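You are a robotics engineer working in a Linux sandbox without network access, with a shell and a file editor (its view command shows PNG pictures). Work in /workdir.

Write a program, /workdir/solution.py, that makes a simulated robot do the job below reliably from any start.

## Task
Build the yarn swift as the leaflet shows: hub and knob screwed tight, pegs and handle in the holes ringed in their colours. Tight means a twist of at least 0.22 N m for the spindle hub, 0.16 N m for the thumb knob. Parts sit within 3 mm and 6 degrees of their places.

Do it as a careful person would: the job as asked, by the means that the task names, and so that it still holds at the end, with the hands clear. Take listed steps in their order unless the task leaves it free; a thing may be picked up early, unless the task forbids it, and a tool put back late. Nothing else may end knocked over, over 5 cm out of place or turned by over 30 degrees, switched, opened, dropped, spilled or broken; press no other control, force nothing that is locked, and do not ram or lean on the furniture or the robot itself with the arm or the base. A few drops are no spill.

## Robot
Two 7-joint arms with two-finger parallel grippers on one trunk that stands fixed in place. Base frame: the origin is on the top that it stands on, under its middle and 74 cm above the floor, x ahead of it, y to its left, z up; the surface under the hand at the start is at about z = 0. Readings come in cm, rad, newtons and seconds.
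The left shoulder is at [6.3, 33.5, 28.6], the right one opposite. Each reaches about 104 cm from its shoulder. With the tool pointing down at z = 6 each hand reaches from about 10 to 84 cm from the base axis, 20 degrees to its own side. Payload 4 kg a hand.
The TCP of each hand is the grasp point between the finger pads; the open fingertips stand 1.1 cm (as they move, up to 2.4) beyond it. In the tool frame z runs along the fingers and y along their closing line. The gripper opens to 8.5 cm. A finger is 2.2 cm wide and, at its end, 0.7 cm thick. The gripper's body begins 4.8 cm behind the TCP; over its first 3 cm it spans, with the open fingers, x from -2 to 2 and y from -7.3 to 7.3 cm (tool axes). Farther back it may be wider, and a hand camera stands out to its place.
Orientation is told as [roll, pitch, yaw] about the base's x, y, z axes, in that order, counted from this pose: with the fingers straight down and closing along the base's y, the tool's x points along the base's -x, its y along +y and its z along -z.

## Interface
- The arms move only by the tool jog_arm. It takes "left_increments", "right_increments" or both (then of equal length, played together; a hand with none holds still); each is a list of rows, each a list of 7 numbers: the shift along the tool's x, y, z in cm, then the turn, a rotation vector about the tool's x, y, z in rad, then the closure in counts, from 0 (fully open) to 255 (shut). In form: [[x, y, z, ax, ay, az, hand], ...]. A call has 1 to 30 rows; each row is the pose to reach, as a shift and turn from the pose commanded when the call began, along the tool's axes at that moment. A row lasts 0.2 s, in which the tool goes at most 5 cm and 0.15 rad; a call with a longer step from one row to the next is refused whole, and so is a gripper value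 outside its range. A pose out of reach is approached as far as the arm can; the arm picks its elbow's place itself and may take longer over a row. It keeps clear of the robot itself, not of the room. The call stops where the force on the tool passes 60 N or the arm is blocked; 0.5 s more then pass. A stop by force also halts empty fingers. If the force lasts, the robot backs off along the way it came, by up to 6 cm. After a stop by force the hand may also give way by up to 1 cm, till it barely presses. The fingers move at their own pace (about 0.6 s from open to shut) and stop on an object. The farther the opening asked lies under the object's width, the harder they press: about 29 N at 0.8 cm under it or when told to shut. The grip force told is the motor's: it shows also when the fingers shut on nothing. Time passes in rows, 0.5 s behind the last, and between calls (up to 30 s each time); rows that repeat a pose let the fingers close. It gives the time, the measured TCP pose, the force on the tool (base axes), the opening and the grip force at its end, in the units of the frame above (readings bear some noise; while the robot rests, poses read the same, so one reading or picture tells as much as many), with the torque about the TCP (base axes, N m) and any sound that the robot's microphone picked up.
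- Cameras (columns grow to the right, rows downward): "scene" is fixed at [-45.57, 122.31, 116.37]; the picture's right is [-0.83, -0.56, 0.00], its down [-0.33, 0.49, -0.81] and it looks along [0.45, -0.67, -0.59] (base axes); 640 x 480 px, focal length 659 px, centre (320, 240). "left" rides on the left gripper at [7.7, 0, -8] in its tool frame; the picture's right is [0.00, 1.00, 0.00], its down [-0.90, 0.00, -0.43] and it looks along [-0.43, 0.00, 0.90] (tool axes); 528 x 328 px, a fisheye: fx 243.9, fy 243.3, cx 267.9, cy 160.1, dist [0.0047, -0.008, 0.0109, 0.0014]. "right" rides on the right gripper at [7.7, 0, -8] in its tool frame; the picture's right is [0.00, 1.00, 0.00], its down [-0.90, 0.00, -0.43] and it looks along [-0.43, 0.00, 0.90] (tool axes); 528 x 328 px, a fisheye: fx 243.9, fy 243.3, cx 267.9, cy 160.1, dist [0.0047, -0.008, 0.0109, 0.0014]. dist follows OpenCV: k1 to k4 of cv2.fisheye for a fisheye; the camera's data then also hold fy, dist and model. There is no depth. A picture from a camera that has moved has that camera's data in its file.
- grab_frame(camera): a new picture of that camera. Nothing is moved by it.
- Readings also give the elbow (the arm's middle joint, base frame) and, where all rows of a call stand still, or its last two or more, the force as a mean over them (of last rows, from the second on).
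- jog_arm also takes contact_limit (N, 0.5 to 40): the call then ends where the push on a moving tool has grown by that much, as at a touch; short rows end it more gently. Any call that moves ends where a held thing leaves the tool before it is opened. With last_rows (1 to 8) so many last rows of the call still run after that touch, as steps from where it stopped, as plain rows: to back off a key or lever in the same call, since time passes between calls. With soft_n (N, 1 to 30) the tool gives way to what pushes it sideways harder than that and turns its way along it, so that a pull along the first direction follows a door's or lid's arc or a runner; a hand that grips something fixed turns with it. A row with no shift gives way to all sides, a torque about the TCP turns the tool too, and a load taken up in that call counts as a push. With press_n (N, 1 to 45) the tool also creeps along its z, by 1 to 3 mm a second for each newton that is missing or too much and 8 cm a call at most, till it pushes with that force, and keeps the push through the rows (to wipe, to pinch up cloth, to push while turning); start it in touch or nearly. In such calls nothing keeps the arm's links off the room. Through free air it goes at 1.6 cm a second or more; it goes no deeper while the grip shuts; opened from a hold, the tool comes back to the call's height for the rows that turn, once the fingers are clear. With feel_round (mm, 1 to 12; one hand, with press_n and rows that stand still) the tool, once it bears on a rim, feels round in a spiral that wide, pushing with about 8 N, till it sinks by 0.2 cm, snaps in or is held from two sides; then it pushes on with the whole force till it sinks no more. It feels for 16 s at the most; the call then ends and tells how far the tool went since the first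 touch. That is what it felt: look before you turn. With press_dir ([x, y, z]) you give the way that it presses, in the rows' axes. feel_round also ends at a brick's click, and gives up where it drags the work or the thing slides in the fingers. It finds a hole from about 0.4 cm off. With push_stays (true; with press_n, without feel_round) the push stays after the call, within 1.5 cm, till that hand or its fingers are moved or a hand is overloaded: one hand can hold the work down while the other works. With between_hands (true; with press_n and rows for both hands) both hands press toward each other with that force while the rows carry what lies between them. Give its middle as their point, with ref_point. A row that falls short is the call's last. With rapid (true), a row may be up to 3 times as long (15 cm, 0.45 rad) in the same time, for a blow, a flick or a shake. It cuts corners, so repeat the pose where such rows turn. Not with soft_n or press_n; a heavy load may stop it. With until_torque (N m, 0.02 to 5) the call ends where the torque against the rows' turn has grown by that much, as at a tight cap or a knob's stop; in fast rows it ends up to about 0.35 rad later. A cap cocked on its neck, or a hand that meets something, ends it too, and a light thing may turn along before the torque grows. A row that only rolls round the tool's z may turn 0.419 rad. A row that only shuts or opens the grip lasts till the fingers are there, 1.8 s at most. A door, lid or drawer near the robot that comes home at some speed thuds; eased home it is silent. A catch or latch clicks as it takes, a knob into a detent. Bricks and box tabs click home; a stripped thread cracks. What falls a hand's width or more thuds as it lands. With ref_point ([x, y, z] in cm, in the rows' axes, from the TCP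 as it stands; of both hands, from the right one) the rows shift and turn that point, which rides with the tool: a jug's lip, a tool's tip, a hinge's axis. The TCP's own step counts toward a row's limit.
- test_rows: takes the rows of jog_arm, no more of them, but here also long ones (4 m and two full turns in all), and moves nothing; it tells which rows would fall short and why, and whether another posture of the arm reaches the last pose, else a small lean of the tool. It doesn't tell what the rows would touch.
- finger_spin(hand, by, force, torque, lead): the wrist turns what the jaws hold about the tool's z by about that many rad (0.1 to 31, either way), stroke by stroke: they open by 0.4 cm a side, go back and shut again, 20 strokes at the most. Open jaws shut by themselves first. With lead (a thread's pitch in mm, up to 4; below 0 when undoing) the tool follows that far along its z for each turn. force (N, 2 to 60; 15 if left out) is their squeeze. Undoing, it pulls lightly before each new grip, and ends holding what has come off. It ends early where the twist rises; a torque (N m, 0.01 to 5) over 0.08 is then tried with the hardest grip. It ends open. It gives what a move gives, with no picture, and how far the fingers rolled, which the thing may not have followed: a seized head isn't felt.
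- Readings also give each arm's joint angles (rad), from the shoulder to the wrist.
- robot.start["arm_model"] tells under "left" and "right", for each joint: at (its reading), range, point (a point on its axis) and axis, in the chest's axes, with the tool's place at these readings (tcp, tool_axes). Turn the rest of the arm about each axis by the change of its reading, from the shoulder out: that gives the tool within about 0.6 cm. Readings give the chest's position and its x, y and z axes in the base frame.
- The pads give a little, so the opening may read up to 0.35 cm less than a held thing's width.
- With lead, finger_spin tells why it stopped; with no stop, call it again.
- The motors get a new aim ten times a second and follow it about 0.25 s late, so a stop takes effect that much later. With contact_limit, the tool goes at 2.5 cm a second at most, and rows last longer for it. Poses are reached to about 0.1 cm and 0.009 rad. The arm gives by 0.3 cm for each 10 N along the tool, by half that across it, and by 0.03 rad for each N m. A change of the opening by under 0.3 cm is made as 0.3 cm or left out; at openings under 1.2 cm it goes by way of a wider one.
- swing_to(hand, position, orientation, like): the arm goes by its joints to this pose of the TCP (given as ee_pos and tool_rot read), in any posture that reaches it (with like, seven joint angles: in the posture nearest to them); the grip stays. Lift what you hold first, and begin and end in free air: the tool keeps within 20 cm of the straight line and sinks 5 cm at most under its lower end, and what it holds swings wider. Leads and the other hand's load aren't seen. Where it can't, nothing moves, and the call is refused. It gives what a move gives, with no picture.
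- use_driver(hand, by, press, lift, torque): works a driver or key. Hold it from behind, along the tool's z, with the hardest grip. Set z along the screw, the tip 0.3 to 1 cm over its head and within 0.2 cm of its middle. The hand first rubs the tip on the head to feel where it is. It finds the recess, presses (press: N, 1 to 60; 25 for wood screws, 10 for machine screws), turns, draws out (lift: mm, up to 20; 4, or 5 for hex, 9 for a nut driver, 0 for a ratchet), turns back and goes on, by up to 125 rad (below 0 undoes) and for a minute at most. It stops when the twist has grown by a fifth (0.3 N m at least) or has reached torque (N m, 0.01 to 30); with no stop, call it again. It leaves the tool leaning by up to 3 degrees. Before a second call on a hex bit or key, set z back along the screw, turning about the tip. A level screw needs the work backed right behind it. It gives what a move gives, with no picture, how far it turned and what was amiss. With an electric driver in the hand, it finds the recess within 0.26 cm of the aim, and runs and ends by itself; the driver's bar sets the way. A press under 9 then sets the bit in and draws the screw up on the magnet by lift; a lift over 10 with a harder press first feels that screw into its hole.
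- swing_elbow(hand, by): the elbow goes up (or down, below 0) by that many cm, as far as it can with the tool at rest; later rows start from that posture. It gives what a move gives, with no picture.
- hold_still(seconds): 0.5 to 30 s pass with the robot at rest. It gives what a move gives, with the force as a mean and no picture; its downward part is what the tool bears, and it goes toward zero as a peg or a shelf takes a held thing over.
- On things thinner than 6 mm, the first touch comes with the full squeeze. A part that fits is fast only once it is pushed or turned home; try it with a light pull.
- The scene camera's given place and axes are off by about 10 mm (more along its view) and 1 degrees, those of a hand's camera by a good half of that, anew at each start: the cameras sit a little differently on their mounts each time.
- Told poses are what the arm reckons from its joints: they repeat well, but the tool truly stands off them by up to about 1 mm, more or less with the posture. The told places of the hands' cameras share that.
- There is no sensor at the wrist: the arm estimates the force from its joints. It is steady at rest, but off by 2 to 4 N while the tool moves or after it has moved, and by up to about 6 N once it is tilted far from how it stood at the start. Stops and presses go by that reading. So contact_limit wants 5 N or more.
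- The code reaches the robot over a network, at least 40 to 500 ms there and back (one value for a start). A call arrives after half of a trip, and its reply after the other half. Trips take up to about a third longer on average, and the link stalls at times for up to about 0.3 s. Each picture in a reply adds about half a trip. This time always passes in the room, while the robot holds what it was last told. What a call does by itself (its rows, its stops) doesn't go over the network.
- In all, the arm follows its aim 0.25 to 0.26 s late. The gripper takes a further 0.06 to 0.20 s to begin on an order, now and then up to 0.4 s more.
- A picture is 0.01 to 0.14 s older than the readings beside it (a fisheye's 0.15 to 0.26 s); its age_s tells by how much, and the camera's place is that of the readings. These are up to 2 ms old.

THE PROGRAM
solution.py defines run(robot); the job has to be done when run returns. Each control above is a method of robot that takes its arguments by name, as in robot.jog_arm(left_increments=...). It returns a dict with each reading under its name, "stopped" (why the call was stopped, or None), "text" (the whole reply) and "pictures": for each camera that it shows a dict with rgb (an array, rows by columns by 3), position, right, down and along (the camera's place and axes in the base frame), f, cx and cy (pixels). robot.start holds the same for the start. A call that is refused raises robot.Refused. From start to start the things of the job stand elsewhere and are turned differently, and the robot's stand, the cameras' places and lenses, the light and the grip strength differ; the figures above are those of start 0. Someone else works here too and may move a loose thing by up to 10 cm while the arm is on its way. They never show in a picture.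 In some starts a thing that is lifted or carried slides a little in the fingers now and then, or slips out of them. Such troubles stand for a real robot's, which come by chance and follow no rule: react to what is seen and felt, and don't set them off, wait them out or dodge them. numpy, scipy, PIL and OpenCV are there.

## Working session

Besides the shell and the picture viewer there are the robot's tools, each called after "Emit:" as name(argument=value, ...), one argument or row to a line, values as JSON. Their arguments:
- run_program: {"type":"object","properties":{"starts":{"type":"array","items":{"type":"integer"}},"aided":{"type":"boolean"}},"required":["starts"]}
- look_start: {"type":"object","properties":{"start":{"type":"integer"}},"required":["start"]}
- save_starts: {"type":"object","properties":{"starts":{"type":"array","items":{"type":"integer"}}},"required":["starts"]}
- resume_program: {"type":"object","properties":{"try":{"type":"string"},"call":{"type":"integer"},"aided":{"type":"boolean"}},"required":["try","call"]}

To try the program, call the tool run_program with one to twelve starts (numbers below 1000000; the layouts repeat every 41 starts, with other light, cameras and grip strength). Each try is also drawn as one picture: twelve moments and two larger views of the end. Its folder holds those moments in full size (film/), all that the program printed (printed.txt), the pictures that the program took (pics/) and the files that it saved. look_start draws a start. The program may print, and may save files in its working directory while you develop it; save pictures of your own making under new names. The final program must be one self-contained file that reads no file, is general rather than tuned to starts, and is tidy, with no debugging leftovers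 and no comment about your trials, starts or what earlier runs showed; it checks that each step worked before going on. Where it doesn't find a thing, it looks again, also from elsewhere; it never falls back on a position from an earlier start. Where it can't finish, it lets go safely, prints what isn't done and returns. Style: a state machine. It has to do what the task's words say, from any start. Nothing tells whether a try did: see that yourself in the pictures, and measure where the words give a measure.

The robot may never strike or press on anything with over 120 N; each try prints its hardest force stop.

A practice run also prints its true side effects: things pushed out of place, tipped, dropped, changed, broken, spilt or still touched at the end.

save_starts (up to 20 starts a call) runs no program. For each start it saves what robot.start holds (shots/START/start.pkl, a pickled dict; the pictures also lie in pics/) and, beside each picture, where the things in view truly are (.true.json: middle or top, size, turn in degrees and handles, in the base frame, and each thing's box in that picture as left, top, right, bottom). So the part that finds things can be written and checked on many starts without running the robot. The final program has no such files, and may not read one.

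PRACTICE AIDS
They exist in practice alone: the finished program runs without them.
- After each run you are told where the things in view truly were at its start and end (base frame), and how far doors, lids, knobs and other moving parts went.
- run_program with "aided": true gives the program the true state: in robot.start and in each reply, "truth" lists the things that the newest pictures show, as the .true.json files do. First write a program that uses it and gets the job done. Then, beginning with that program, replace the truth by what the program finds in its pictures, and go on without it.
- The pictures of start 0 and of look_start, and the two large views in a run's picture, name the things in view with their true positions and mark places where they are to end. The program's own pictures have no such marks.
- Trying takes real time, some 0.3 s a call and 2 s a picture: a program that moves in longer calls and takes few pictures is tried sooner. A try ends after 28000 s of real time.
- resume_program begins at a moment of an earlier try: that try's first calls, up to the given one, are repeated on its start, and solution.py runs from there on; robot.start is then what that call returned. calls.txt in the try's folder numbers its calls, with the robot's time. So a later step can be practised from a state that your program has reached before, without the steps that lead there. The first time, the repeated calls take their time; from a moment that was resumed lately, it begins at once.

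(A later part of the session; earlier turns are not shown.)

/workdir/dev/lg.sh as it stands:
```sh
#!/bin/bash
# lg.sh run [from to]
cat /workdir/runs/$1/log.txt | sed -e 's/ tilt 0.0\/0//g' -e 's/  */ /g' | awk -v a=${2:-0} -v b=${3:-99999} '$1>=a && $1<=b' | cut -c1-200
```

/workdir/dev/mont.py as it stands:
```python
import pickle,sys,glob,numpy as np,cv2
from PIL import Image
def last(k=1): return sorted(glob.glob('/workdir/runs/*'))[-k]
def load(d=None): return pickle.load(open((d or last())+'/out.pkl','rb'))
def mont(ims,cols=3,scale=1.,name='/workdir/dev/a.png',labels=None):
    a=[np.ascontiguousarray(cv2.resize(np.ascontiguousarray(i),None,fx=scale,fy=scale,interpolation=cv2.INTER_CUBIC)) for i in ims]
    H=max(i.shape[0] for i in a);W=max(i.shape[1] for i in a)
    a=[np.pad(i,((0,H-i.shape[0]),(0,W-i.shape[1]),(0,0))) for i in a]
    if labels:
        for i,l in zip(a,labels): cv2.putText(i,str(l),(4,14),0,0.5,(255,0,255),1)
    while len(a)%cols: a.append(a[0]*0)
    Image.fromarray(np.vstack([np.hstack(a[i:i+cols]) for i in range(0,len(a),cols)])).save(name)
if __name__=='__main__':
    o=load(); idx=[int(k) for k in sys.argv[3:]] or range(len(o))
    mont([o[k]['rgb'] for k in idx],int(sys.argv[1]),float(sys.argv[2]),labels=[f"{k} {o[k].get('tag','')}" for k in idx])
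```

```bash
cd /workdir; dev/lg.sh 026_start0 200 760 | grep -v "^[0-9. ]*try" | cut -c1-190
```

```text
 203.9 CARRY spindle hub
 213.8 INSERT spindle hub
 213.8 hold 1.55 1.55 slid [-0.08 0.04 0.14] -0.95 [spindle [-0.1 -0.05 -0.11] tilt 0.7/0]
 213.8 swift matched 0.95 like 0.85 [studded [-0.02 -0.03 -0.05] y0.1]
 216.5 hold 1.6 1.6 slid [-0.03 0.02 0.07] -0.69 [spindle [-0.05 -0.1 -0.22] tilt 0.8/1]
 216.5 swift matched 0.95 like 0.84 [studded [-0.05 -0.04 -0.05] y0.1]
 218.9 over [0.04 0.06 0.99]
 221.3 lowered -0.18 [-0.7 1.4 -0.5]
 222.4 SCREW spindle hub
 228.5 stroke 187.29 turns 0.52 at [33.44 -1.74 6.93] [0.8 2.4 4.4] [-0.33 -0.29 0.1 ] 3.56 [35.6 23.3 56.91]
 245.3 stroke 224.27 turns 1.14 at [33.23 -1.76 6.42] [-7.9 8.4 21.9] [ 0. -0.08 0.04] 3.56 [35.9 23.19 56.5 ]
 264.1 stroke 224.89 turns 1.77 at [33.47 -1.94 6.33] [ 1. -1.6 16.3] [-0.25 -0.3 -0.1 ] 3.51 [36. 22.62 56.21]
 282.3 | ['stopped in row 29 (left hand): the torque grew by the amount asked'] z 6.27 F [-1.7 2.4 0.9]
 282.3 stroke 218.05 turns 2.37 at [33.38 -2.44 6.27] [-1.7 2.4 0.9] [-0.28 -0.06 0.05] 3.59 [36.3 23.38 56.09]
 292.5 tighten 0.22 False 22.59 [33.43 -2.52 6.28] [-1.9 3.1 21.1] [-0.31 0.38 0.05] 3.51
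 292.5 [('studd', -1.0, 2.1), ('lower', 179.0, 1.1), ('spind', -36.0, 7.1), ('thumb', 84.0, 1.2)]
 296.1 stroke 74.34 turns 2.58 at [33.48 -2.55 6.25] [ 1.2 -0.8 15. ] [-0.09 0.38 -0.08] 3.51 [36.79 22.9 55.41]
 315.1 stroke 235.61 turns 3.23 at [33.64 -2.43 6.16] [-8.8 6.6 23.7] [0.01 0.05 0.05] 3.56 [34.1 21.28 57.6 ]
 335.1 stroke 235.12 turns 3.89 at [33.5 -2.47 6.06] [-0.1 -0.1 17.5] [-0.15 -0.25 0.01] 3.59 [34.79 21.21 56.91]
 353.9 stroke 235.01 turns 4.54 at [33.64 -2.53 5.99] [-1.9 7.6 22.4] [-0.1 0.32 -0.08] 3.51 [36. 22.2 56.1]
 369.1 | ['stopped in row 11 (left hand): the torque grew by the amount asked'] z 5.99 F [-0.8 0.8 -1.7]
 369.1 stroke 80.31 turns 4.76 at [33.48 -2.53 5.99] [-0.8 0.8 -1.7] [-0.04 -0.1 0.02] 3.51 [25.19 15.09 61.5 ]
 369.1 [('studd', -2.0, 2.1), ('lower', 179.0, 1.1), ('spind', -177.0, 6.8), ('thumb', 84.0, 1.2)]
 379.5 tighten 0.22 False 22.72 [33.56 -2.77 5.95] [-1.4 3. 18.8] [ 0.47 -0.37 -0.03] 3.51
 379.5 [('studd', -1.0, 2.1), ('lower', 179.0, 1.1), ('spind', 161.0, 6.8), ('thumb', 84.0, 1.2)]
 384.3 stroke 135.85 turns 5.14 at [33.24 -2.57 5.92] [-3.1 5. 20. ] [ 0.17 -0.7 -0.05] 3.51 [37.21 23.21 54.99]
 402.4 stroke 224.63 turns 5.76 at [33.37 -2.65 5.83] [-1. 2.2 17.3] [ 0.04 -0.32 0.16] 3.56 [37.5 22.79 54.61]
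 415.5 | ['stopped in row 7 (left hand): the torque grew by the amount asked'] z 5.85 F [-0.4 0. -0.6]
 415.5 stroke 45.35 turns 5.89 at [33.42 -2.69 5.85] [-0.4 0. -0.6] [ 0.08 0.09 -0.02] 3.59 [24.72 14.6 61.51]
 415.5 [('studd', -1.0, 2.1), ('lower', 179.0, 1.1), ('spind', 115.0, 6.7), ('thumb', 84.0, 1.2)]
 423.9 | ['stopped in row 3 (left hand): the torque grew by the amount asked'] z 5.85 F [0. 2.6 1.3]
 423.9 tighten 0.22 True 2.36 [33.56 -2.69 5.85] [0. 2.6 1.3] [-0.14 0.02 0.13] 3.59
 423.9 [('studd', 0.0, 2.1), ('lower', 179.0, 1.1), ('spind', 112.0, 6.7), ('thumb', 84.0, 1.2)]
 443.3 | ['stopped in row 2 (left hand): the torque grew by the amount asked'] z 5.83 F [-1. 0.3 -2. ]
 443.3 tighten 0.29 True 0.36 [33.64 -2.71 5.83] [-1. 0.3 -2. ] [ 0.05 -0.14 0.01] 3.51
 443.3 [('studd', -1.0, 2.1), ('lower', 179.0, 1.1), ('spind', 98.0, 6.7), ('thumb', 84.0, 1.2)]
 451.4 | ['stopped in row 3 (left hand): the torque grew by the amount asked'] z 5.81 F [ 1.1 2.6 -0.4]
 451.4 tighten 0.35 True 1.6 [33.68 -2.71 5.81] [ 1.1 2.6 -0.4] [-0.22 0. -0.06] 3.51
 451.4 [('studd', 0.0, 2.1), ('lower', 179.0, 1.1), ('spind', 98.0, 6.7), ('thumb', 84.0, 1.2)]
 458.9 CHECK spindle hub
 462.9 swift matched 0.67 like 0.83 [studded [-0.1 0.03 -0.05] y-0.1]
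 462.9 swift matched 0.76 like 0.82 [studded [-0.11 -0. -0.05] y-0.1]
 462.9 sits spindle hub [ 0.01 0. -0.19] matched 0.7 like 0.75 1.0 [spindle [-0.1 -0.01 -0.19] tilt 0.1/0]
 462.9 BUILT spindle hub
 462.9 PLAN bearing ring
 462.9 saved, call 203 real 696.65
 471.3 PICK bearing ring
 486.6 confirm bearing ring matched 0.96 like 1.0 sight 1.0 moved [0.15 0.18] [bearing [0.03 0.04 0. ] ]
 492.2 grasp off [-0.08 0. -0.03]
 496.2 CARRY bearing ring
 502.8 INSERT bearing ring
 502.8 hold 1.87 1.87 slid [-0.09 0.01 0.01] 0.67 [bearing [ 0.02 0.07 -0.03] tilt 0.9/0]
 502.8 swift matched 0.78 like 0.82 [studded [ 0.02 0.03 -0.05] y-0.3]
 505.7 hold 1.79 1.79 slid [-0.04 -0.04 0.01] 0.24 [bearing [0.04 0.06 0.01] tilt 0.4/1]
 505.7 swift matched 0.76 like 0.81 [studded [ 0.04 0.06 -0.05] y-0.3 tilt 0.2/0]
 508.2 over [0. 0.05 5.28]
 513.9 lowered -0.03 [ 0. -1. 1.2]
 513.9 CHECK bearing ring
 517.6 swift matched 0.79 like 0.82 [studded [ 0.05 0.06 -0.05] y-0.4 tilt 0.8/0]
 517.6 sits bearing ring [ 0. -0. -0.07] matched 0.83 like 0.78 0.67 [bearing [ 0.05 0.05 -0.07] tilt 0.8/0]
 517.6 BUILT bearing ring
 517.6 PLAN lower arm
 517.6 saved, call 225 real 758.02
 517.6 PICK lower arm
 524.8 confirm lower arm matched 1.0 like 0.92 sight 0.74 moved [ 0.02 -0.02] [lower [0.09 0.01 0. ] y0.0]
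 530.4 grasp off [ 0.06 -0. -0.08]
 533.8 CARRY lower arm
 536.2 | ['stopped in row 6 (right hand): the held thing left the tool'] z 10.94 F [ 0.6 0.1 -0.6]
 536.2 TROUBLE CARRY the lower arm slipped out of the fingers
 536.2 RECOVER lower arm
 539.4 SEARCH lower arm
 556.7 find lower arm 0.0 False 
 562.9 find lower arm 0.0 False 
 569.8 find lower arm 0.0 False 
 569.8 find lower arm 0.0 False 
 575.8 find lower arm 0.0 False 
 582.7 find lower arm 0.0 False 
 589.7 find lower arm 0.94 [36.32 27.89 1.1 ] [lower [-0.08 -0.11 0. ] y-0.2]
 589.7 PLAN lower arm
 589.7 saved, call 259 real 847.15
 589.7 PICK lower arm
 596.9 confirm lower arm matched 1.0 like 0.95 sight 0.47 moved [0.01 0.02] [lower [-0.07 -0.09 0. ] y-0.4]
 602.4 grasp off [ 0.03 -0.03 -0.01]
 605.8 CARRY lower arm
 611.6 INSERT lower arm
 611.6 hold 1.88 1.88 slid [-0.03 0.06 0.03] -0.09 [lower [-0.05 -0.11 -0.09] y-0.1 tilt 0.2/0]
 611.6 swift matched 0.61 like 0.84 [studded [-0.08 0.28 -0.05] y-0.3 tilt 3.6/0]
 611.6 swift matched 0.51 like 0.85 [studded [-0.08 0.32 -0.06] y-0.2 tilt 4.1/0]
 614.2 hold 1.87 1.87 slid [ 0.02 -0.02 -0.02] 0.06 [lower [-0.07 -0.08 -0.09] y-0.6 tilt 0.1/0]
 614.2 swift matched 0.0 like 0.85 [studded [-0.07 0.28 -0.1 ] y-0.3 tilt 12.8/0]
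 614.2 swift matched 0.0 like 0.85 [studded [-0.07 0.29 -0.1 ] y-0.3 tilt 12.8/0]
 616.9 swift matched 0.0 like 0.85 [studded [-0.07 0.28 -0.1 ] y-0.3 tilt 12.8/0]
 616.9 swift matched 0.0 like 0.85 [studded [-0.08 0.28 -0.1 ] y-0.4 tilt 12.8/0]
 616.9 swift matched 0.0 like 0.85 [studded [-0.18 0. -0.1 ] y-0.3 tilt 13.3/0]
 616.9 swift matched 0.0 like 0.85 [studded [-0.18 0. -0.1 ] y-0.3 tilt 13.3/0]
 616.9 TROUBLE INSERT the swift isn't where it stood
 616.9 RECOVER lower arm
 621.1 CARRY lower arm
 627.0 SET_DOWN lower arm
 627.0 hold 1.81 1.81 slid [-0.02 -0. 0.01] 0.09 [lower [-0.02 -0.08 -0.05] y-0.0 tilt 0.2/0]
 632.1 set down 0.02
 635.8 confirm lower arm matched 1.0 like 0.95 sight 0.47 moved [-0.05 -0.02] [lower [-0.14 -0.11 0. ] y-0.0]
 635.8 PLAN lower arm
 635.8 saved, call 284 real 940.47
 635.8 SEARCH lower arm
 641.6 swift matched 0.0 like 1.0 [studded [ 0.13 0.24 -0.13] y-0.4 tilt 16.2/0]
 641.6 swift matched 0.0 like 1.0 [studded [ 0.15 0.21 -0.13] y-0.3 tilt 16.2/0]
 641.6 swift matched 0.0 like 0.19 [studded [-3.18 0.04 -0.34] y-0.2 tilt 30.7/0]
 641.6 swift matched 0.0 like 0.17 [studded [-2.83 0.42 -0.34] y5.4 tilt 30.7/0]
 647.6 swift matched 0.0 like 1.0 [studded [ 0.94 -0.06 -0.29] y0.7 tilt 27.7/0]
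 647.6 swift matched 0.0 like 1.0 [studded [ 0.99 -0.1 -0.29] y0.8 tilt 27.7/0]
 647.6 swift matched 0.0 like 0.56 [studded [ 0.1 -0.34 -0.49] y0.6 tilt 38.4/0]
 647.6 swift matched 0.0 like 0.56 [studded [ 0.27 -0.52 -0.49] y-0.1 tilt 38.4/0]
 653.6 swift matched 0.0 like 1.0 [studded [ 2.11 0.24 -0.15] y-0.2 tilt 18.4/0]
 653.6 swift matched 0.0 like 1.0 [studded [ 2.11 0.24 -0.15] y-0.2 tilt 18.4/0]
 653.6 swift matched 0.0 like 0.26 [studded [-0.11 -0.11 -1.57] y0.6 tilt 75.1/0]
 653.6 swift matched 0.0 like 0.04 [studded [-4.09 3.43 -1.11] y-2.4 tilt 61.2/0]
 658.7 swift matched 0.0 like 1.0 [studded [ 7.11 0.15 -0.35] y-0.1 tilt 31.2/0]
 658.7 swift matched 0.0 like 1.0 [studded [ 7.11 0.15 -0.35] y-0.1 tilt 31.2/0]
 658.7 swift matched 0.0 like 0.54 [studded [-0.1 -0.13 -0.6 ] y0.0 tilt 43.0/0]
 658.7 swift matched 0.0 like 0.54 [studded [-0.1 -0.13 -0.6 ] y0.0 tilt 43.0/0]
 664.8 swift matched 0.0 like 1.0 [studded [26.7 -0.16 -0.82] y0.1 tilt 51.3/0]
 664.8 swift matched 0.0 like 1.0 [studded [26.7 -0.16 -0.82] y0.1 tilt 51.3/0]
 670.5 swift matched 0.0 like 1.0 [studded [26.7 -0.16 -0.82] y0.1 tilt 51.3/0]
 670.5 swift matched 0.0 like 1.0 [studded [26.7 -0.16 -0.82] y0.1 tilt 51.3/0]
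 682.8 swift matched 0.0 like 1.0 [studded [26.7 -0.16 -0.82] y0.1 tilt 51.3/0]
 682.8 swift matched 0.0 like 1.0 [studded [26.7 -0.16 -0.82] y0.1 tilt 51.3/0]
 688.5 swift matched 0.0 like 1.0 [studded [26.7 -0.16 -0.82] y0.1 tilt 51.3/0]
 688.5 swift matched 0.0 like 1.0 [studded [26.7 -0.16 -0.82] y0.1 tilt 51.3/0]
 694.1 swift matched 0.0 like 0.14 [studded [26.7 -0.16 -0.82] y0.1 tilt 51.3/0]
 694.1 swift matched 0.0 like 0.14 [studded [26.7 -0.16 -0.82] y0.1 tilt 51.3/0]
 703.8 swift matched 0.0 like 1.0 [studded [26.7 -0.16 -0.82] y0.1 tilt 51.3/0]
 703.8 swift matched 0.0 like 1.0 [studded [26.7 -0.16 -0.82] y0.1 tilt 51.3/0]
 709.7 swift matched 0.0 like 1.0 [studded [26.7 -0.16 -0.82] y0.1 tilt 51.3/0]
 709.7 swift matched 0.0 like 1.0 [studded [26.7 -0.16 -0.82] y0.1 tilt 51.3/0]
 715.4 swift matched 0.0 like 1.0 [studded [26.7 -0.16 -0.82] y0.1 tilt 51.3/0]
 715.4 swift matched 0.0 like 1.0 [studded [26.7 -0.16 -0.82] y0.1 tilt 51.3/0]
 715.4 swift matched 0.0 like 0.53 [studded [ 1.5 -0.02 -1.3 ] y0.2 tilt 67.0/0]
 715.4 swift matched 0.0 like 0.53 [studded [ 1.5 -0.02 -1.3 ] y0.2 tilt 67.0/0]
 723.8 swift matched 0.0 like 1.0 [studded [162.16 -1.45 -1.6 ] y0.5 tilt 75.9/0]
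 723.8 swift matched 0.0 like 1.0 [studded [162.16 -1.45 -1.6 ] y0.5 tilt 75.9/0]
 729.6 swift matched 0.0 like 1.0 [studded [162.16 -1.45 -1.6 ] y0.5 tilt 75.9/0]
 729.6 swift matched 0.0 like 1.0 [studded [162.16 -1.45 -1.6 ] y0.5 tilt 75.9/0]
 735.2 swift matched 0.0 like 1.0 [studded [162.16 -1.45 -1.6 ] y0.5 tilt 75.9/0]
 735.2 swift matched 0.0 like 1.0 [studded [162.16 -1.45 -1.6 ] y0.5 tilt 75.9/0]
 741.5 swift matched 0.0 like 1.0 [studded [162.16 -1.45 -1.6 ] y0.5 tilt 75.9/0]
 741.5 swift matched 0.0 like 1.0 [studded [162.16 -1.45 -1.6 ] y0.5 tilt 75.9/0]
 747.2 swift matched 0.0 like 1.0 [studded [162.16 -1.45 -1.6 ] y0.5 tilt 75.9/0]
 747.2 swift matched 0.0 like 1.0 [studded [162.16 -1.45 -1.6 ] y0.5 tilt 75.9/0]
 752.8 swift matched 0.0 like 1.0 [studded [162.16 -1.45 -1.6 ] y0.5 tilt 75.9/0]
 752.8 swift matched 0.0 like 1.0 [studded [162.16 -1.45 -1.6 ] y0.5 tilt 75.9/0]
 757.7 swift matched 0.0 like 1.0 [studded [162.16 -1.45 -1.6 ] y0.5 tilt 75.9/0]
 757.7 swift matched 0.0 like 1.0 [studded [162.16 -1.45 -1.6 ] y0.5 tilt 75.9/0]
```

```bash
cd /workdir; dev/lg.sh 026_start28 60 760 | cut -c1-190
```

```text
 64.9 mount left [-0.06 -0.89 -0.18] [-0.46 -0.01 0.2 ] 0.66
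 64.9 mount right [-0.13 0.12 -1.11] [ 0.04 -0.1 0.14] 0.66
 64.9 find spindle hub 0.89 [15.77 12.64 1.77] [spindle [ 0.07 -0.06 -0.03] tilt 90.0/90]
 64.9 find thumb knob 0.83 [34.94 -1.72 1.15] [thumb [-0.06 0.08 -0.05] ]
 64.9 find winding handle 0.82 [ 33.23 -27.25 2.65] [winding [-0.07 0.05 -0.05] ]
 64.9 find bearing ring 0.93 [54.46 50.59 0.4 ] [bearing [ 0.16 0.09 -0. ] ]
 64.9 find bearing ring 0.9 [48.04 44.57 0.4 ] [bearing [ 0.14 -0.03 0. ] ]
 64.9 SEARCH studded foot bar
 64.9 CHOOSE_SITE studded foot bar
 64.9 site 29.0 13.5 60.0 cost 2.2 
 64.9 PLAN studded foot bar
 64.9 saved, call 37 real 99.03
 64.9 try studded foot bar right 0.4 from [ 1.06 57.67 2.79 2.77 0. 0. ] to [ 1.12 48.39 2.79 3.07 0. 0. ] open 5.4 True True
 64.9 PICK studded foot bar
 77.5 confirm studded foot bar matched 0.0 like 0.0 sight 0.85 moved [0. 0.] [studded [ 9.59 2.79 -0.05] y1.6]
 77.5 find studded foot bar 0.83 [26.94 16.75 2.05] [studded [-0.26 -0.05 -0.05] y-0.5]
 77.5 TROUBLE PICK the studded foot bar isn't where it was
 77.5 RECOVER studded foot bar
 81.5 SEARCH studded foot bar
 81.5 CHOOSE_SITE studded foot bar
 81.5 site 29.0 13.5 60.0 cost 2.2 
 81.5 PLAN studded foot bar
 81.5 saved, call 43 real 117.22
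 81.5 try studded foot bar right 0.1 from [ 1.21 50.97 2.79 2.59 0. 0. ] to [ 1.12 48.39 2.79 3.07 0. 0. ] open 5.4 True True
 81.5 PICK studded foot bar
 84.9 confirm studded foot bar matched 0.87 like 0.99 sight 0.83 moved [0.23 0.05] [studded [-0.04 -0. -0.05] y-0.4]
 89.7 grasp off [0.05 0.03 0.03]
 93.2 CARRY studded foot bar
 95.9 SET_DOWN studded foot bar
 95.9 hold 1.83 1.83 slid [-0.06 0.02 0.02] -0.41 [studded [-0.04 0. -0.01] y-0.1 tilt 0.3/0]
 100.3 set down -0.02
 103.5 confirm studded foot bar matched 0.91 like 1.0 sight 0.85 moved [-0. 0.07] [studded [-0.03 0.08 -0.05] y0.4]
 103.5 BUILT studded foot bar
 103.5 PLAN cross foot bar
 103.5 saved, call 59 real 152.89
 112.6 try cross foot bar left 1.93 from [ 0.79 28.46 3. 3.08 -0.26 0. ] to [-0.74 25.46 3. 3.36 -0.26 0. ] open 5.4 True True
 112.6 PICK cross foot bar
 118.5 confirm cross foot bar matched 0.85 like 0.92 sight 0.56 moved [-0.07 -0.12] [cross [ 0.05 -0.04 -0.05] y-0.0]
 123.4 grasp off [-0.04 -0.13 0.01]
 126.4 CARRY cross foot bar
 127.8 | ['stopped in row 4 (left hand): the held thing left the tool'] z 10.1 F [-0.2 -0.8 -1.6]
 127.8 TROUBLE CARRY the cross foot bar slipped out of the fingers
 127.8 RECOVER cross foot bar
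 130.9 SEARCH cross foot bar
 136.3 find cross foot bar 0.83 [29.41 56.23 1.35] [cross [ 0.51 0.03 -0.05] y1.9]
 136.3 PLAN cross foot bar
 136.3 saved, call 78 real 192.49
 136.3 try cross foot bar left 1.43 from [ 0.79 28.27 3. 3.08 -0.26 0. ] to [-0.74 25.46 3. 3.36 -0.26 0. ] open 5.4 True True
 136.3 PICK cross foot bar
 143.1 confirm cross foot bar matched 0.85 like 0.93 sight 0.57 moved [-0.39 -0.12] [cross [ 0.13 -0.1 -0.05] y0.1]
 147.9 grasp off [ 0.05 0.05 -0. ]
 151.3 CARRY cross foot bar
 153.9 | ['stopped in row 9 (left hand): the held thing left the tool'] z 10.1 F [-0.4 -0.8 -1.3]
 153.9 TROUBLE CARRY the cross foot bar slipped out of the fingers
 153.9 RECOVER cross foot bar
 157.0 SEARCH cross foot bar
 162.5 find cross foot bar 0.0 False 
 167.8 find cross foot bar 0.0 False 
 173.4 find cross foot bar 0.0 False 
 173.4 find cross foot bar 0.0 False 
 179.1 find cross foot bar 0.0 False 
 184.8 find cross foot bar 0.0 False 
 190.8 find cross foot bar 0.82 [30.72 52.55 1.35] [cross [ 0.22 -0.05 -0.05] y-0.4 tilt 0.0/180]
 190.8 PLAN cross foot bar
 190.8 saved, call 109 real 263.26
 190.8 try cross foot bar left 1.43 from [ 0.7 26.9 3. 2.92 -0.26 0. ] to [-0.74 25.46 3. 3.36 -0.26 0. ] open 5.4 True True
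 190.8 PICK cross foot bar
 199.8 confirm cross foot bar matched 0.78 like 0.98 sight 0.57 moved [0.44 0.27] [cross [ 0.66 0.22 -0.05] y-0.4 tilt 0.0/180]
 204.5 grasp off [-0.01 0.02 0.05]
 207.5 CARRY cross foot bar
 209.0 | ['stopped in row 4 (left hand): the held thing left the tool'] z 10.08 F [-0.5 -1.8 0.2]
 209.0 TROUBLE CARRY the cross foot bar slipped out of the fingers
 209.0 RECOVER cross foot bar
 212.2 SEARCH cross foot bar
 217.4 find cross foot bar 0.85 [31.16 52.79 1.35] [cross [ 0.76 0.19 -0.05] y-0.5 tilt 0.0/180]
 217.4 PLAN cross foot bar
 217.4 saved, call 125 real 295.3
 217.4 try cross foot bar left 1.43 from [ 0.7 27.4 3. 2.92 -0.26 0. ] to [-0.74 25.46 3. 3.36 -0.26 0. ] open 5.4 True True
 217.4 PICK cross foot bar
 224.1 confirm cross foot bar matched 0.79 like 0.97 sight 0.56 moved [-0.03 0.04] [cross [ 0.73 0.23 -0.05] y-0.5 tilt 0.0/180]
 228.8 grasp off [ 0.03 -0.03 -0. ]
 231.6 CARRY cross foot bar
 238.0 INSERT cross foot bar
 238.0 hold 1.46 1.5 slid [ 0.44 -0. 0.1 ] -1.0 [cross [ 0.98 -0.52 -0.31] y-0.4 tilt 1.3/180]
 238.0 swift matched 0.96 like 0.85 [studded [ 0.01 -0.02 -0.05] y0.4]
 240.5 hold 1.58 1.58 slid [ 0.01 0.02 -0.01] 0.51 [cross [ 1.01 -0.58 -0.25] y0.1 tilt 1.2/178]
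 240.5 swift matched 0.81 like 0.85 [studded [ 0.06 -0.04 -0.05] y0.4]
 242.7 over [-0.05 -0.04 3.06]
 244.5 lowered 2.32 [-1.2 0.1 -0.4]
 261.8 | ['the left tool went since the first touch: [0.18, -0.13, -0.01]'] z 5.54 F [-2. 1.6 4.3]
 261.8 felt 2.31 [ 0.2 -0.11]
 278.7 | ['the left tool went since the first touch: [-0.15, -0.01, -0.1]'] z 5.43 F [-0.1 -0.9 5.8]
 278.7 felt 2.2 [ 0.01 -0.11]
 280.4 hold 0.18 1.55 slid [-0.2 0.04 0.14] 18.21 [cross [ 0.96 -0.56 -0.06] y0.1 tilt 17.5/163]
 280.4 swift matched 0.84 like 0.85 [studded [ 0.1 -0.02 -0.05] y0.4]
 283.5 hold 1.69 1.69 slid [ 0.22 0.02 -0.17] 1.57 [cross [ 1.22 -0.67 -0.27] y-0.1 tilt 1.8/179]
 283.5 swift matched 0.44 like 0.57 [studded [-0.02 0.02 -0.05] y0.7]
 283.5 swift matched 0.45 like 0.57 [studded [-0.03 0.01 -0.05] y0.7]
 286.0 swift matched 0.66 like 1.0 [studded [ 0.06 -0.09 -0.05] y0.4]
 286.0 swift matched 0.66 like 1.0 [studded [ 0.05 -0.08 -0.05] y0.3]
 288.7 over [-0.07 -0.04 3.17]
 290.2 lowered 2.77 [-2.1 -1.3 -0.7]
 307.3 | ['the left tool went since the first touch: [-0.23, 0.04, -0.03]'] z 5.75 F [-3.2 -0.5 7.3]
 307.3 felt 2.71 [-0.29 0.02]
 324.1 | ['the left tool went since the first touch: [0.05, -0.19, 0.01]'] z 5.8 F [-0.3 -0.4 4.5]
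 324.1 felt 2.76 [-0.24 -0.18]
 325.9 gone? spindle hub 0.18 0.72 [spindle [-0.12 -0.07 -0.03] tilt 90.0/90]
 325.9 gone? lower arm 0.06 0.55 [lower [ 0.04 -0.1 0. ] y-0.1]
 325.9 hold 0.7 0.81 slid [ 1.24 0.05 -1.28] 7.45 [cross [ 2.89 -1.67 -0.02] y-0.3 tilt 7.4/170]
 325.9 TROUBLE INSERT the cross foot bar isn't seen between the fingers
 325.9 RECOVER cross foot bar
 325.9 Traceback (most recent call last):
 325.9 END real 492.77
```

```bash
cd /workdir; dev/lg.sh 021_start28 55 175 | cut -c1-170 | head -40; echo; dev/lg.sh 026_start28 0 65 | cut -c1-170; grep -h "left the tool" runs/01[89]*/log.txt runs/02*/log.txt; grep -h "^ *[0-9.]* mount" runs/026*/log.txt
```

```text
 65.2 mount left [-0.05 -0.91 -0.24] [-0.48 -0.04 0.3 ] 0.91
 65.2 mount right [-0.08 0.1 -1.1 ] [ 0.01 -0.18 0.28] 0.91
 65.2 find spindle hub 0.9 [15.69 12.7 1.77] [spindle [-0.01 0. -0.03] tilt 90.0/90]
 65.2 find thumb knob 0.83 [34.96 -1.76 1.15] [thumb [-0.04 0.04 -0.05] ]
 65.2 find winding handle 0.81 [ 33.2 -27.26 2.65] [winding [-0.1 0.04 -0.05] ]
 65.2 find bearing ring 0.95 [54.5 50.53 0.4 ] [bearing [0.2 0.03 0. ] ]
 65.2 find bearing ring 0.88 [48.11 44.58 0.4 ] [bearing [ 0.21 -0.02 0. ] ]
 65.2 SEARCH studded foot bar
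 65.2 CHOOSE_SITE studded foot bar
 65.2 site 29.0 13.5 60.0 cost 2.2 
 65.2 PLAN studded foot bar
 65.2 try studded foot bar right 0.4 from [ 1.06 57.68 2.79 2.77 0. 0. ] to [ 1.12 48.39 2.79 3.07 0. 0. ] open 5.4 True True
 65.2 PICK studded foot bar
 77.9 confirm studded foot bar matched 0.91 like 0.97 sight 0.85 moved [-0.08 0.02] [studded [ 0.04 -0. -0.05] y-0.5]
 82.7 grasp off [ 0.02 -0.02 -0.02]
 86.0 CARRY studded foot bar
 88.9 SET_DOWN studded foot bar
 88.9 hold 1.85 1.85 slid [-0.01 0.03 0.03] -0.47 [studded [ 0.02 -0.01 -0.1 ] y-0.1 tilt 0.6/0]
 93.5 set down -0.01
 96.7 confirm studded foot bar matched 0.89 like 0.99 sight 0.86 moved [0.06 0.05] [studded [ 0.05 -0.02 -0.05] y-0.1]
 96.7 BUILT studded foot bar
 96.7 PLAN cross foot bar
 105.8 try cross foot bar left 1.92 from [ 0.79 28.53 3. 3.08 -0.26 0. ] to [-0.73 25.51 3. 3.35 -0.26 0. ] open 5.4 True True
 105.8 PICK cross foot bar
 111.8 confirm cross foot bar matched 0.85 like 0.93 sight 0.56 moved [-0.1 -0.13] [cross [ 0.08 -0.01 -0.05] y-0.1]
 116.7 grasp off [0.03 0.07 0.02]
 119.5 CARRY cross foot bar
 127.2 INSERT cross foot bar
 127.2 hold 1.98 1.98 slid [0.04 0.05 0. ] -0.09 [cross [ 0. -0.04 0.01] y-0.2 tilt 0.2/0]
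 127.2 swift matched 0.95 like 0.85 [studded [ 0.08 -0.15 -0.05] y-0.1]
 129.3 hold 1.99 1.99 slid [-0. -0. -0.] 0.11 [cross [ 0.03 -0.1 0. ] y-0.1 tilt 0.3/0]
 129.3 swift matched 0.88 like 0.85 [studded [ 0.06 -0.13 -0.05] y0.0]
 131.2 over [ 0.07 -0.02 3.02]
 134.8 lowered -0.02 [-2.3 -1.4 3.3]
 134.8 CHECK cross foot bar
 138.4 swift matched 0.93 like 0.99 [studded [ 0.1 -0.13 -0.05] y-0.0]
 138.4 sits cross foot bar [ 0. 0.01 -0.01] matched 0.98 like 0.69 0.49 [cross [ 0.1 -0.11 -0.06] y0.1 tilt 0.2/0]
 138.4 BUILT cross foot bar
 138.4 PLAN spindle hub
 144.3 try spindle hub right 4.22 from [ 1.39 46.01 2.89 2. -0.61 -0. ] to [ 0.95 61.38 2.47 3.49 0.96 -0. ] open 5.38 True True

 0.0 SURVEY studded foot bar
 13.4 find upper arm 0.95 [ 28.93 -12.19 1.1 ] [upper [0.03 0.01 0. ] y0.1]
 13.4 find lower arm 0.92 [32.55 38.76 1.1 ] [lower [ 0.05 -0.04 0. ] y0.3]
 13.4 find block 0.97 [ 30.65 -21.59 1.2 ] [peg [0.05 0.01 0. ] y-0.2]
 13.4 find studded foot bar 0.99 [36.77 19.58 2.05] [studded [ 0.07 -0.02 -0.05] y-0.3]
 13.4 find cross foot bar 0.98 [29.42 56.3 1.35] [cross [ 0.02 0. -0.05] y0.1]
 13.4 find spindle hub 0.92 [15.73 12.7 1.77] [spindle [ 0.03 -0. -0.03] tilt 90.0/90]
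 13.4 find thumb knob 0.86 [35.07 -1.85 1.15] [thumb [ 0.07 -0.05 -0.05] ]
 13.4 find winding handle 0.84 [ 33.28 -27.24 2.65] [winding [-0.02 0.06 -0.05] ]
 13.4 find bearing ring 1.0 [54.47 50.66 0.4 ] [bearing [0.17 0.16 0. ] ]
 13.4 find bearing ring 1.0 [48.05 44.76 0.4 ] [bearing [0.15 0.16 0. ] ]
 13.4 CALIBRATE studded foot bar
 64.9 mount left [-0.06 -0.89 -0.18] [-0.46 -0.01 0.2 ] 0.66
 64.9 mount right [-0.13 0.12 -1.11] [ 0.04 -0.1 0.14] 0.66
 64.9 find spindle hub 0.89 [15.77 12.64 1.77] [spindle [ 0.07 -0.06 -0.03] tilt 90.0/90]
 64.9 find thumb knob 0.83 [34.94 -1.72 1.15] [thumb [-0.06 0.08 -0.05] ]
 64.9 find winding handle 0.82 [ 33.23 -27.25 2.65] [winding [-0.07 0.05 -0.05] ]
 64.9 find bearing ring 0.93 [54.46 50.59 0.4 ] [bearing [ 0.16 0.09 -0. ] ]
 64.9 find bearing ring 0.9 [48.04 44.57 0.4 ] [bearing [ 0.14 -0.03 0. ] ]
 64.9 SEARCH studded foot bar
 64.9 CHOOSE_SITE studded foot bar
 64.9 site 29.0 13.5 60.0 cost 2.2 
 64.9 PLAN studded foot bar
 64.9 saved, call 37 real 99.03
 64.9 try studded foot bar right 0.4 from [ 1.06 57.67 2.79 2.77 0. 0. ] to [ 1.12 48.39 2.79 3.07 0. 0. ] open 5.4 True True
 64.9 PICK studded foot bar
 598.6    | ['stopped in row 3 (left hand): the held thing left the tool'] z 5.65 F [0.7 2.2 0.3]
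 631.3    | ['stopped in row 5 (left hand): the held thing left the tool'] z 5.2 F [ 1.3  0.9 -0.4]
 536.2    | ['stopped in row 6 (right hand): the held thing left the tool'] z 10.94 F [ 0.6  0.1 -0.6]
 127.8    | ['stopped in row 4 (left hand): the held thing left the tool'] z 10.1 F [-0.2 -0.8 -1.6]
 153.9    | ['stopped in row 9 (left hand): the held thing left the tool'] z 10.1 F [-0.4 -0.8 -1.3]
 209.0    | ['stopped in row 4 (left hand): the held thing left the tool'] z 10.08 F [-0.5 -1.8  0.2]
  77.9 mount left [-0.2  -0.21 -0.08] [-0.1   0.27  0.07] 0.89
  77.9 mount right [-0.15 -0.59 -0.2 ] [-0.76  0.22  0.1 ] 0.89
  79.4 mount left [-0.03 -0.33  0.92] [-0.08 -0.01  0.61] 0.89
  79.4 mount right [ 0.05 -0.01 -0.87] [ 0.    0.33 -0.23] 0.89
  64.9 mount left [-0.06 -0.89 -0.18] [-0.46 -0.01  0.2 ] 0.66
  64.9 mount right [-0.13  0.12 -1.11] [ 0.04 -0.1   0.14] 0.66
  62.8 mount left [ 0.15 -0.   -0.56] [-0.51 -0.48  0.74] 0.91
  62.8 mount right [ 0.1  -0.51  0.27] [-0.4   0.54  0.19] 0.91
```

```bash
cd /workdir; cat src/d_find.py; cat dev/dv.py dev/v1.py
```

```text
# ---------------------------------------------------------------- finding things

TABLE_HALF = np.array([42.5, 62.5])
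ON_TABLE = (3, 3, 0, 0, 0, 0.3)
MOUNT_SPREAD = (0.6, 0.6, 0.6, 0.012, 0.012, 0.012)


def fit_groups(parts, views, others, groups, reaches):
    """Adjust the groups to the parts' outlines; returns the share then matched, in all and in the worst direction, as a mean."""
    def outlines_at(reach):
        return [Outline(view, part, [other for other in everything if other is not part], reach) for view in views for part in parts]

    everything = parts + [other for other in others if other not in parts]
    outlines = adjust(outlines_at, groups, reaches)
    sought = np.vstack([np.zeros((0, 2))] + [outline.sought for outline in outlines])
    matched = np.vstack([np.zeros((0, 2))] + [outline.matched() for outline in outlines])
    share, prior = len(matched) / max(20, len(sought)), 4 * np.eye(2)
    return (share + np.linalg.eigvals(np.linalg.solve(sought.T @ sought + prior, matched.T @ matched + share * prior)).real.min()) / 2


def fit(part, views, others, spread=ON_TABLE, reaches=(1.0, 0.4), frame=None):
    """Move the part onto its outline, about its middle unless a frame is given."""
    return fit_groups([part], views, others, [([part], pose(part.middle) if frame is None else frame, spread)], reaches)


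def calibrate(parts, views, others, reaches):
    """Correct the mounts of the cameras together with the places of the parts that they see."""
    hands = {view.hand.side: view.hand for view in views}.values()
    groups = [([part], pose(part.middle), ON_TABLE) for part in parts] + [([hand], None, MOUNT_SPREAD) for hand in hands]
    return fit_groups(parts, views, others, groups, reaches)


def likeness(part, views, others):
    """How well the pictures bear out the part at its pose, from 0 to 1, and how much of it is in sight, in views."""
    hits, counts, whole = np.zeros(3), np.zeros(3), 1e-9
    bodies = [part.body] + [other.body for other in others if other is not part]
    for view in views:
        eye = apply(inverse(part.pose), view.eye)
        inner, outer = [], []
        for solid in part.shape.solids:
            size = solid.radius / norm(solid.centre - eye)
            points, outward = solid.outline(eye, min(size / 2, 0.02))
            if size > 0.006:
                inner += [points + (solid.centre - points) * 0.6 - 0.15 * outward * (solid.radius > 2)]
                outer += [points + outward * np.maximum(0.5, 0.015 * norm(points - eye))[:, None]] * (not solid.is_mark)
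        if not outer:
            continue
        inner, outer = (apply(part.pose, np.vstack(points)) for points in (inner, outer))
        points = np.vstack([inner, outer])
        pixels = view.project(points)[None]
        labels, brightness = view.labels_at(pixels)[0], sample(view.tints, pixels)[0, :, 2]
        _, colours, solids = view.meets(points, bodies)
        is_inner = np.arange(len(points)) < len(inner)
        own = np.isin(solids, [id(solid) for solid in part.shape.solids]) & is_inner
        seen = (labels != HIDDEN) & (colours != HIDDEN)
        body = seen & own & (colours == part.shape.colour)
        if part.shape.colour == BROWN:
            body &= sample(view.near_green, pixels, cv2.INTER_NEAREST)[0] == 0
        if not body.any():
            continue
        around, detail = seen & ~is_inner & (colours != part.shape.colour), seen & own & (colours != part.shape.colour)
        same = labels == part.shape.colour
        shows_detail = np.where(colours == STEEL, (labels == GREY) | ~same & (sample(view.contrast, pixels)[0] > 0.03),
                                (labels == colours) | (brightness < np.median(brightness[body]) - 0.25))
        weight = body.sum() ** -0.5 / norm(part.middle - view.eye) ** 2
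        hits += weight * np.array([(body & same).sum(), (around & ~same).sum(), (detail & shows_detail).sum()])
        counts += weight * np.array([body.sum(), around.sum(), detail.sum()])
        whole += (seen & own).sum() / len(inner)
    body, around, detail = np.where(counts > 0, hits / np.maximum(counts, 1e-12), (0, 1, 0.5))
    return body * around * (0.7 + 0.3 * detail), whole


def stances(shape):
    """The ways in which a shape can rest on the table, the usual ones first; what is long lies along x."""
    if shape.is_turned:
        turns = [(0, 0, 0), (0, np.pi / 2, 0)] + [(np.pi, 0, 0)] * (shape.colour == TEAL)
    else:
        turns = [(0, 0, 0)] + [(np.pi / 2, 0, 0), (np.pi, 0, 0)] * int(shape.size[1] < 4)
    poses = [pose(-turn(t) @ shape.middle, turn(t)) for t in turns]
    return [shifted(T, -UP * apply(T, shape.corners)[:, 2].min()) for T in poses]


class TableMap:
    """A grid over the table on which the pictures are laid, seen from above."""

    def __init__(self, low=(-20, -95), high=(95, 95), cell=0.5):
        self.cell = cell
        x, y = np.meshgrid(*(np.arange(a, b, cell) for a, b in zip(low, high)), indexing="ij")
        self.points = np.dstack([x, y, 0 * x])

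    def tally(self, views, height, colours, hidden_by=()):
        """For each cell at that height: the weights of the views that show one of the colours there, and of all that see it."""
        points = self.points + UP * height
        showing, seeing = np.zeros((2, *points.shape[:2]), np.float32)
        for view in views:
            labels = np.where(view.unhidden(hidden_by), view.labels, HIDDEN).astype(np.uint8) if hidden_by else view.labels
            labels = sample(labels, view.project(points), cv2.INTER_NEAREST, HIDDEN)
            weight = (np.abs(view.eye[2] - height) / norm(points - view.eye)) ** 2
            showing += weight * np.isin(labels, colours)
            seeing += weight * (labels != HIDDEN)
        return showing, seeing

    def match(self, evidence, patches, yaws, count, apart):
        """The best places (score, x, y, yaw) for a pattern of weighted rectangles (weight, x range, y range)."""
        size = int(max(np.hypot(np.abs(x).max(), np.abs(y).max()) for _, x, y in patches) / self.cell) + 1
        offsets = np.dstack(np.mgrid[-size:size + 1, -size:size + 1]) * self.cell
        best, best_yaw = np.full(evidence.shape, -np.inf), np.zeros(evidence.shape)
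        for yaw in yaws:
            u, v = offsets @ heading(yaw)[:2], offsets @ heading(yaw + np.pi / 2)[:2]
            masks = [(weight, (x[0] <= u) & (u <= x[1]) & (y[0] <= v) & (v <= y[1])) for weight, x, y in patches]
            kernel = sum(weight * mask / max(1, mask.sum()) for weight, mask in masks)
            score = cv2.filter2D(evidence, -1, kernel.astype(np.float32), borderType=cv2.BORDER_CONSTANT)
            best_yaw[score > best] = yaw
            best = np.maximum(best, score)
        places = []
        for _ in range(count):
            cell = np.unravel_index(best.argmax(), best.shape)
            places.append((best[cell], *self.points[cell][:2], best_yaw[cell]))
            away = (self.points - self.points[cell]) @ turn(UP * best_yaw[cell])
            best[norm(away[..., :2] / apart) < 1] = -np.inf
        return places


def proposals(part, views, others, grid, stance):
    """Poses in that stance at which the pictures show a patch of the part's colour and size."""
    shape = part.shape
    corners = apply(stance, np.vstack([solid.corners for solid in shape.bulk if solid.colour == shape.colour]))
    low, high = corners.min(0), corners.max(0)
    half, middle = (high - low)[:2] / 2, (high + low) / 2
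    is_round = shape.is_turned and abs(stance[2, 2]) > 0.9
    showing, seeing = grid.tally(views, middle[2], [shape.colour] + [GREEN] * (shape.colour == BROWN), [other.body for other in others])
    evidence = showing / (seeing + 0.05)
    patches = [(weight, (-x, x), (-y, y)) for weight, (x, y) in ((1.6, half * (0.85 if is_round else 1)), (-1.6, half + 1.2))]
    yaws = [0.0] if is_round else np.arange(0, np.pi, min(0.4, 1.2 / half.max()))
    places = grid.match(evidence, patches, yaws, 5 if is_round or half.max() > 2 else 2, np.maximum(2.5, half))
    flips = [0] if is_round else deg(np.arange(0, 360, 15)) if half.max() < 2 else [0, np.pi]
    slides = (0, -1.5) if shape is SHAPES["upper arm"] else (0,)
    return [flat_pose(x, y, 0, yaw + flip) @ shifted(stance, -middle * (1, 1, 0) - (slide, 0, 0))
            for score, x, y, yaw in places if score > max(0.1, 0.4 * places[0][0]) for flip in flips for slide in slides]


def find(part, views, others, allowed, least, rests=None):
    """Search the views for the part in any of its rests; its pose is left at None unless it scores at least so much."""
    others, grid = [other for other in others if other is not part], TableMap()
    best = (least, None)
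    for stance in rests or stances(part.shape):
        ranked = []
        for part.pose in proposals(part, views, others, grid, stance):
            if allowed(part):
                ranked.append((likeness(part, views, others)[0], part.pose))
        for _, part.pose in sorted(ranked, key=lambda entry: -entry[0])[:3]:
            near = [other for other in others if norm(other.middle - part.middle) < 10 + (other.shape.size.max() + part.shape.size.max()) / 2]
            matched = fit(part, views, near)
            score, sight = likeness(part, views, near)
            score = (2 * score + min(matched, score + 0.2)) / 3
            trace('   ', part.name, stance[2, 2].round(), part.middle, np.degrees(part.yaw).round(), round(score, 2), round(matched, 2), round(sight, 1))  # dev
            if score > best[0] and sight > 0.3:
                best = (score, part.pose)
        if best[0] > 0.82 and best[1] is not None:
            break
        best = (best[0] + 0.02, best[1])
    part.pose = best[1]
    return best[0] if part.pose is not None else 0.0


def find_table(views):
    """The pose of the table top, its x pointing at the wall behind it."""
    grid = TableMap((-50, -110), (110, 110), 1.0)
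    showing, seeing = grid.tally(views, 0, [BLUE])
    patches = [(weight, (-x, x), (-y, y)) for weight, (x, y) in ((1, TABLE_HALF), (-1, TABLE_HALF + 8))]
    _, x, y, yaw = grid.match((showing - 0.4 * seeing) / (seeing + 0.05), patches, deg(np.arange(-75, 76, 1.5)), 1, 1)[0]
    return flat_pose(x, y, 0, yaw)


def find_leaflet(views, ahead):
    """The leaflet's pose: where a piece as wide as it is cut out of the table top, its front towards the robot."""
    grid = TableMap((25, -70), (95, 70))
    showing, seeing = grid.tally(views, 0, [BLUE])
    blue = np.minimum(2 * showing / (seeing + 0.02), 1)
    patches = [(-2, (-9.65, -7), (-21, 21)), (-1, (-9.65, 0), (-21, -18)), (-1, (-9.65, 0), (18, 21)), (-1, (-9.65, 5), (-21, 21)),
               (1, (-12.5, -9.65), (-21, 21)), (0.5, (-9.65, -3), (21, 24)), (0.5, (-9.65, -3), (-24, -21))]
    score, x, y, yaw = grid.match(blue, patches, ahead + deg(np.arange(-40, 41, 1.5)), 1, 1)[0]
    return flat_pose(x, y, 0, yaw) if score > 0.6 else None

import sys,glob,pickle,json,time
sys.path.insert(0,'/workdir/dev')
from mont import mont,load
import numpy as np
np.set_printoptions(precision=3,suppress=True,linewidth=200)
def src(*names):
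    g={'__name__':'sol'}
    for f in sorted(glob.glob('/workdir/src/*.py')):
        if f.split('/')[-1][0] in names[0]: exec(compile(open(f).read(),f,'exec'),g)
    return g
def truths(o):
    T={}
    for p in o:
        for t in p['truth'] or []: T[(t['name'],tuple(t['centre']))]=t
    return list(T.values())
def tpose(S,t):
    n=t['name'].replace('yarn swift leaflet','leaflet'); sh=S['SHAPES'][n]
    yaw=np.radians(t['yaw'])+(np.pi/2 if n in('leaflet','peg block') else 0)
    R=S['turn']([0,0,yaw])
    if t['tilt']>45: R=R@S['turn']([0,np.pi/2,0])
    c=np.array(t['centre'],float)
    T=S['pose'](c-R@sh.middle,R)
    T[2,3]+=t['foot_top_z'][0]-S['apply'](T,sh.corners)[:,2].min()
    return n,T
class FH: pass
def views_of(S,o,tint_from=None):
    H={}
    for h in('left','right'):
        ps=[p for p in o if p['hand']==h]
        if not ps: continue
        f=FH(); f.side=h; f.correction=np.eye(4); M=[]
        for p in ps:
            st=p['st']; tool=S['pose'](st[h+'_ee_pos'],S['Rotation'].from_euler('xyz',st[h+'_tool_rot']).as_matrix()@S['TOOL_DOWN'])
            M.append(S['inverse'](tool)@S['camera_pose'](p))
        M=np.array(M); f.told_mount=S['pose'](M[:,:3,3].mean(0),S['Rotation'].from_matrix(M[:,:3,:3]).mean().as_matrix()); H[h]=f
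    V=[]
    for p in o:
        f=H[p['hand']]; f.opening=p['st'][p['hand']+'_width']; V.append(S['View'](p,f))
    for h,f in H.items(): f.table_tint=S['table_tint']([v for v in V if v.hand is f])
    for v in V: v.label()
    return V,H
COL=np.array([(90,130,220),(110,60,30),(240,170,100),(255,240,0),(0,170,0),(0,200,200),(255,0,0),(230,230,230),(0,0,0),(170,255,170),(255,0,255),(120,0,120),(0,0,0)],np.uint8)
import cv2
def overlay(v,outs,k=2):
    im=cv2.resize(v.rgb.astype(np.uint8),None,fx=k,fy=k,interpolation=cv2.INTER_CUBIC)
    for o in outs:
        if o.view is not v or not len(o.points): continue
        P=v.project(o.points@o.part.pose[:3,:3].T+o.part.pose[:3,3])
        for q,c in((o.found,(0,255,0)),(P,(255,0,255))):
            for a in ((q+.5)*k).astype(int):
                if 0<=a[0]<im.shape[1] and 0<=a[1]<im.shape[0]: im[a[1],a[0]]=c
    return im
import re
def run_views(S,run):
    """views of a run with the mounts from its log"""
    o=load('/workdir/runs/'+run); H={}
    log=open('/workdir/runs/'+run+'/log.txt').read()
    _,H=views_of(S,o[:6])
    for h,f in H.items():
        m=re.findall(r'mount %s \[(.*?)\] \[(.*?)\]'%h,log)
        if m: f.correction=S['pose'](np.array(m[-1][0].split(),float),S['turn'](np.radians(np.array(m[-1][1].split(),float))))
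    def at(t):
        out=[]
        for p in o:
            if abs(p['t']-t)<0.06:
                f=H[p['hand']]; f.opening=p['st'][p['hand']+'_width']
                if 'correction' in p: f.correction=p['correction']
                v=S['View'](p,f).label(); v.p=p; out.append(v)
        return out
    return o,H,at
def tparts(S,p):
    out=[]
    for t in p['truth']:
        if t['name'].replace('yarn swift leaflet','leaflet') in S['SHAPES']:
            n,T=tpose(S,t); out.append(S['Part'](n,T))
    return out
def mparts(S,p):
    return [S['Part'](n,T) for n,T in p['parts']]
from dv import *
S=src('abcdefg'); o,H,at=run_views(S,sys.argv[1]); ims=[]
for t in map(float,sys.argv[3:]):
  for v in at(t):
    P=mparts(S,v.p) if 'parts' in v.p else tparts(S,v.p)
    outs=[S['Outline'](v,p,[q for q in P if q is not p],0.3) for p in P if sys.argv[2] in p.name]
    print(t,[(o_.part.name,len(o_.sought),len(o_.points),len(o_.matched())) for o_ in outs])
    ims+=[overlay(v,outs),cv2.resize(COL[v.labels],None,fx=2,fy=2,interpolation=0)]
mont(ims,2,0.75)
```

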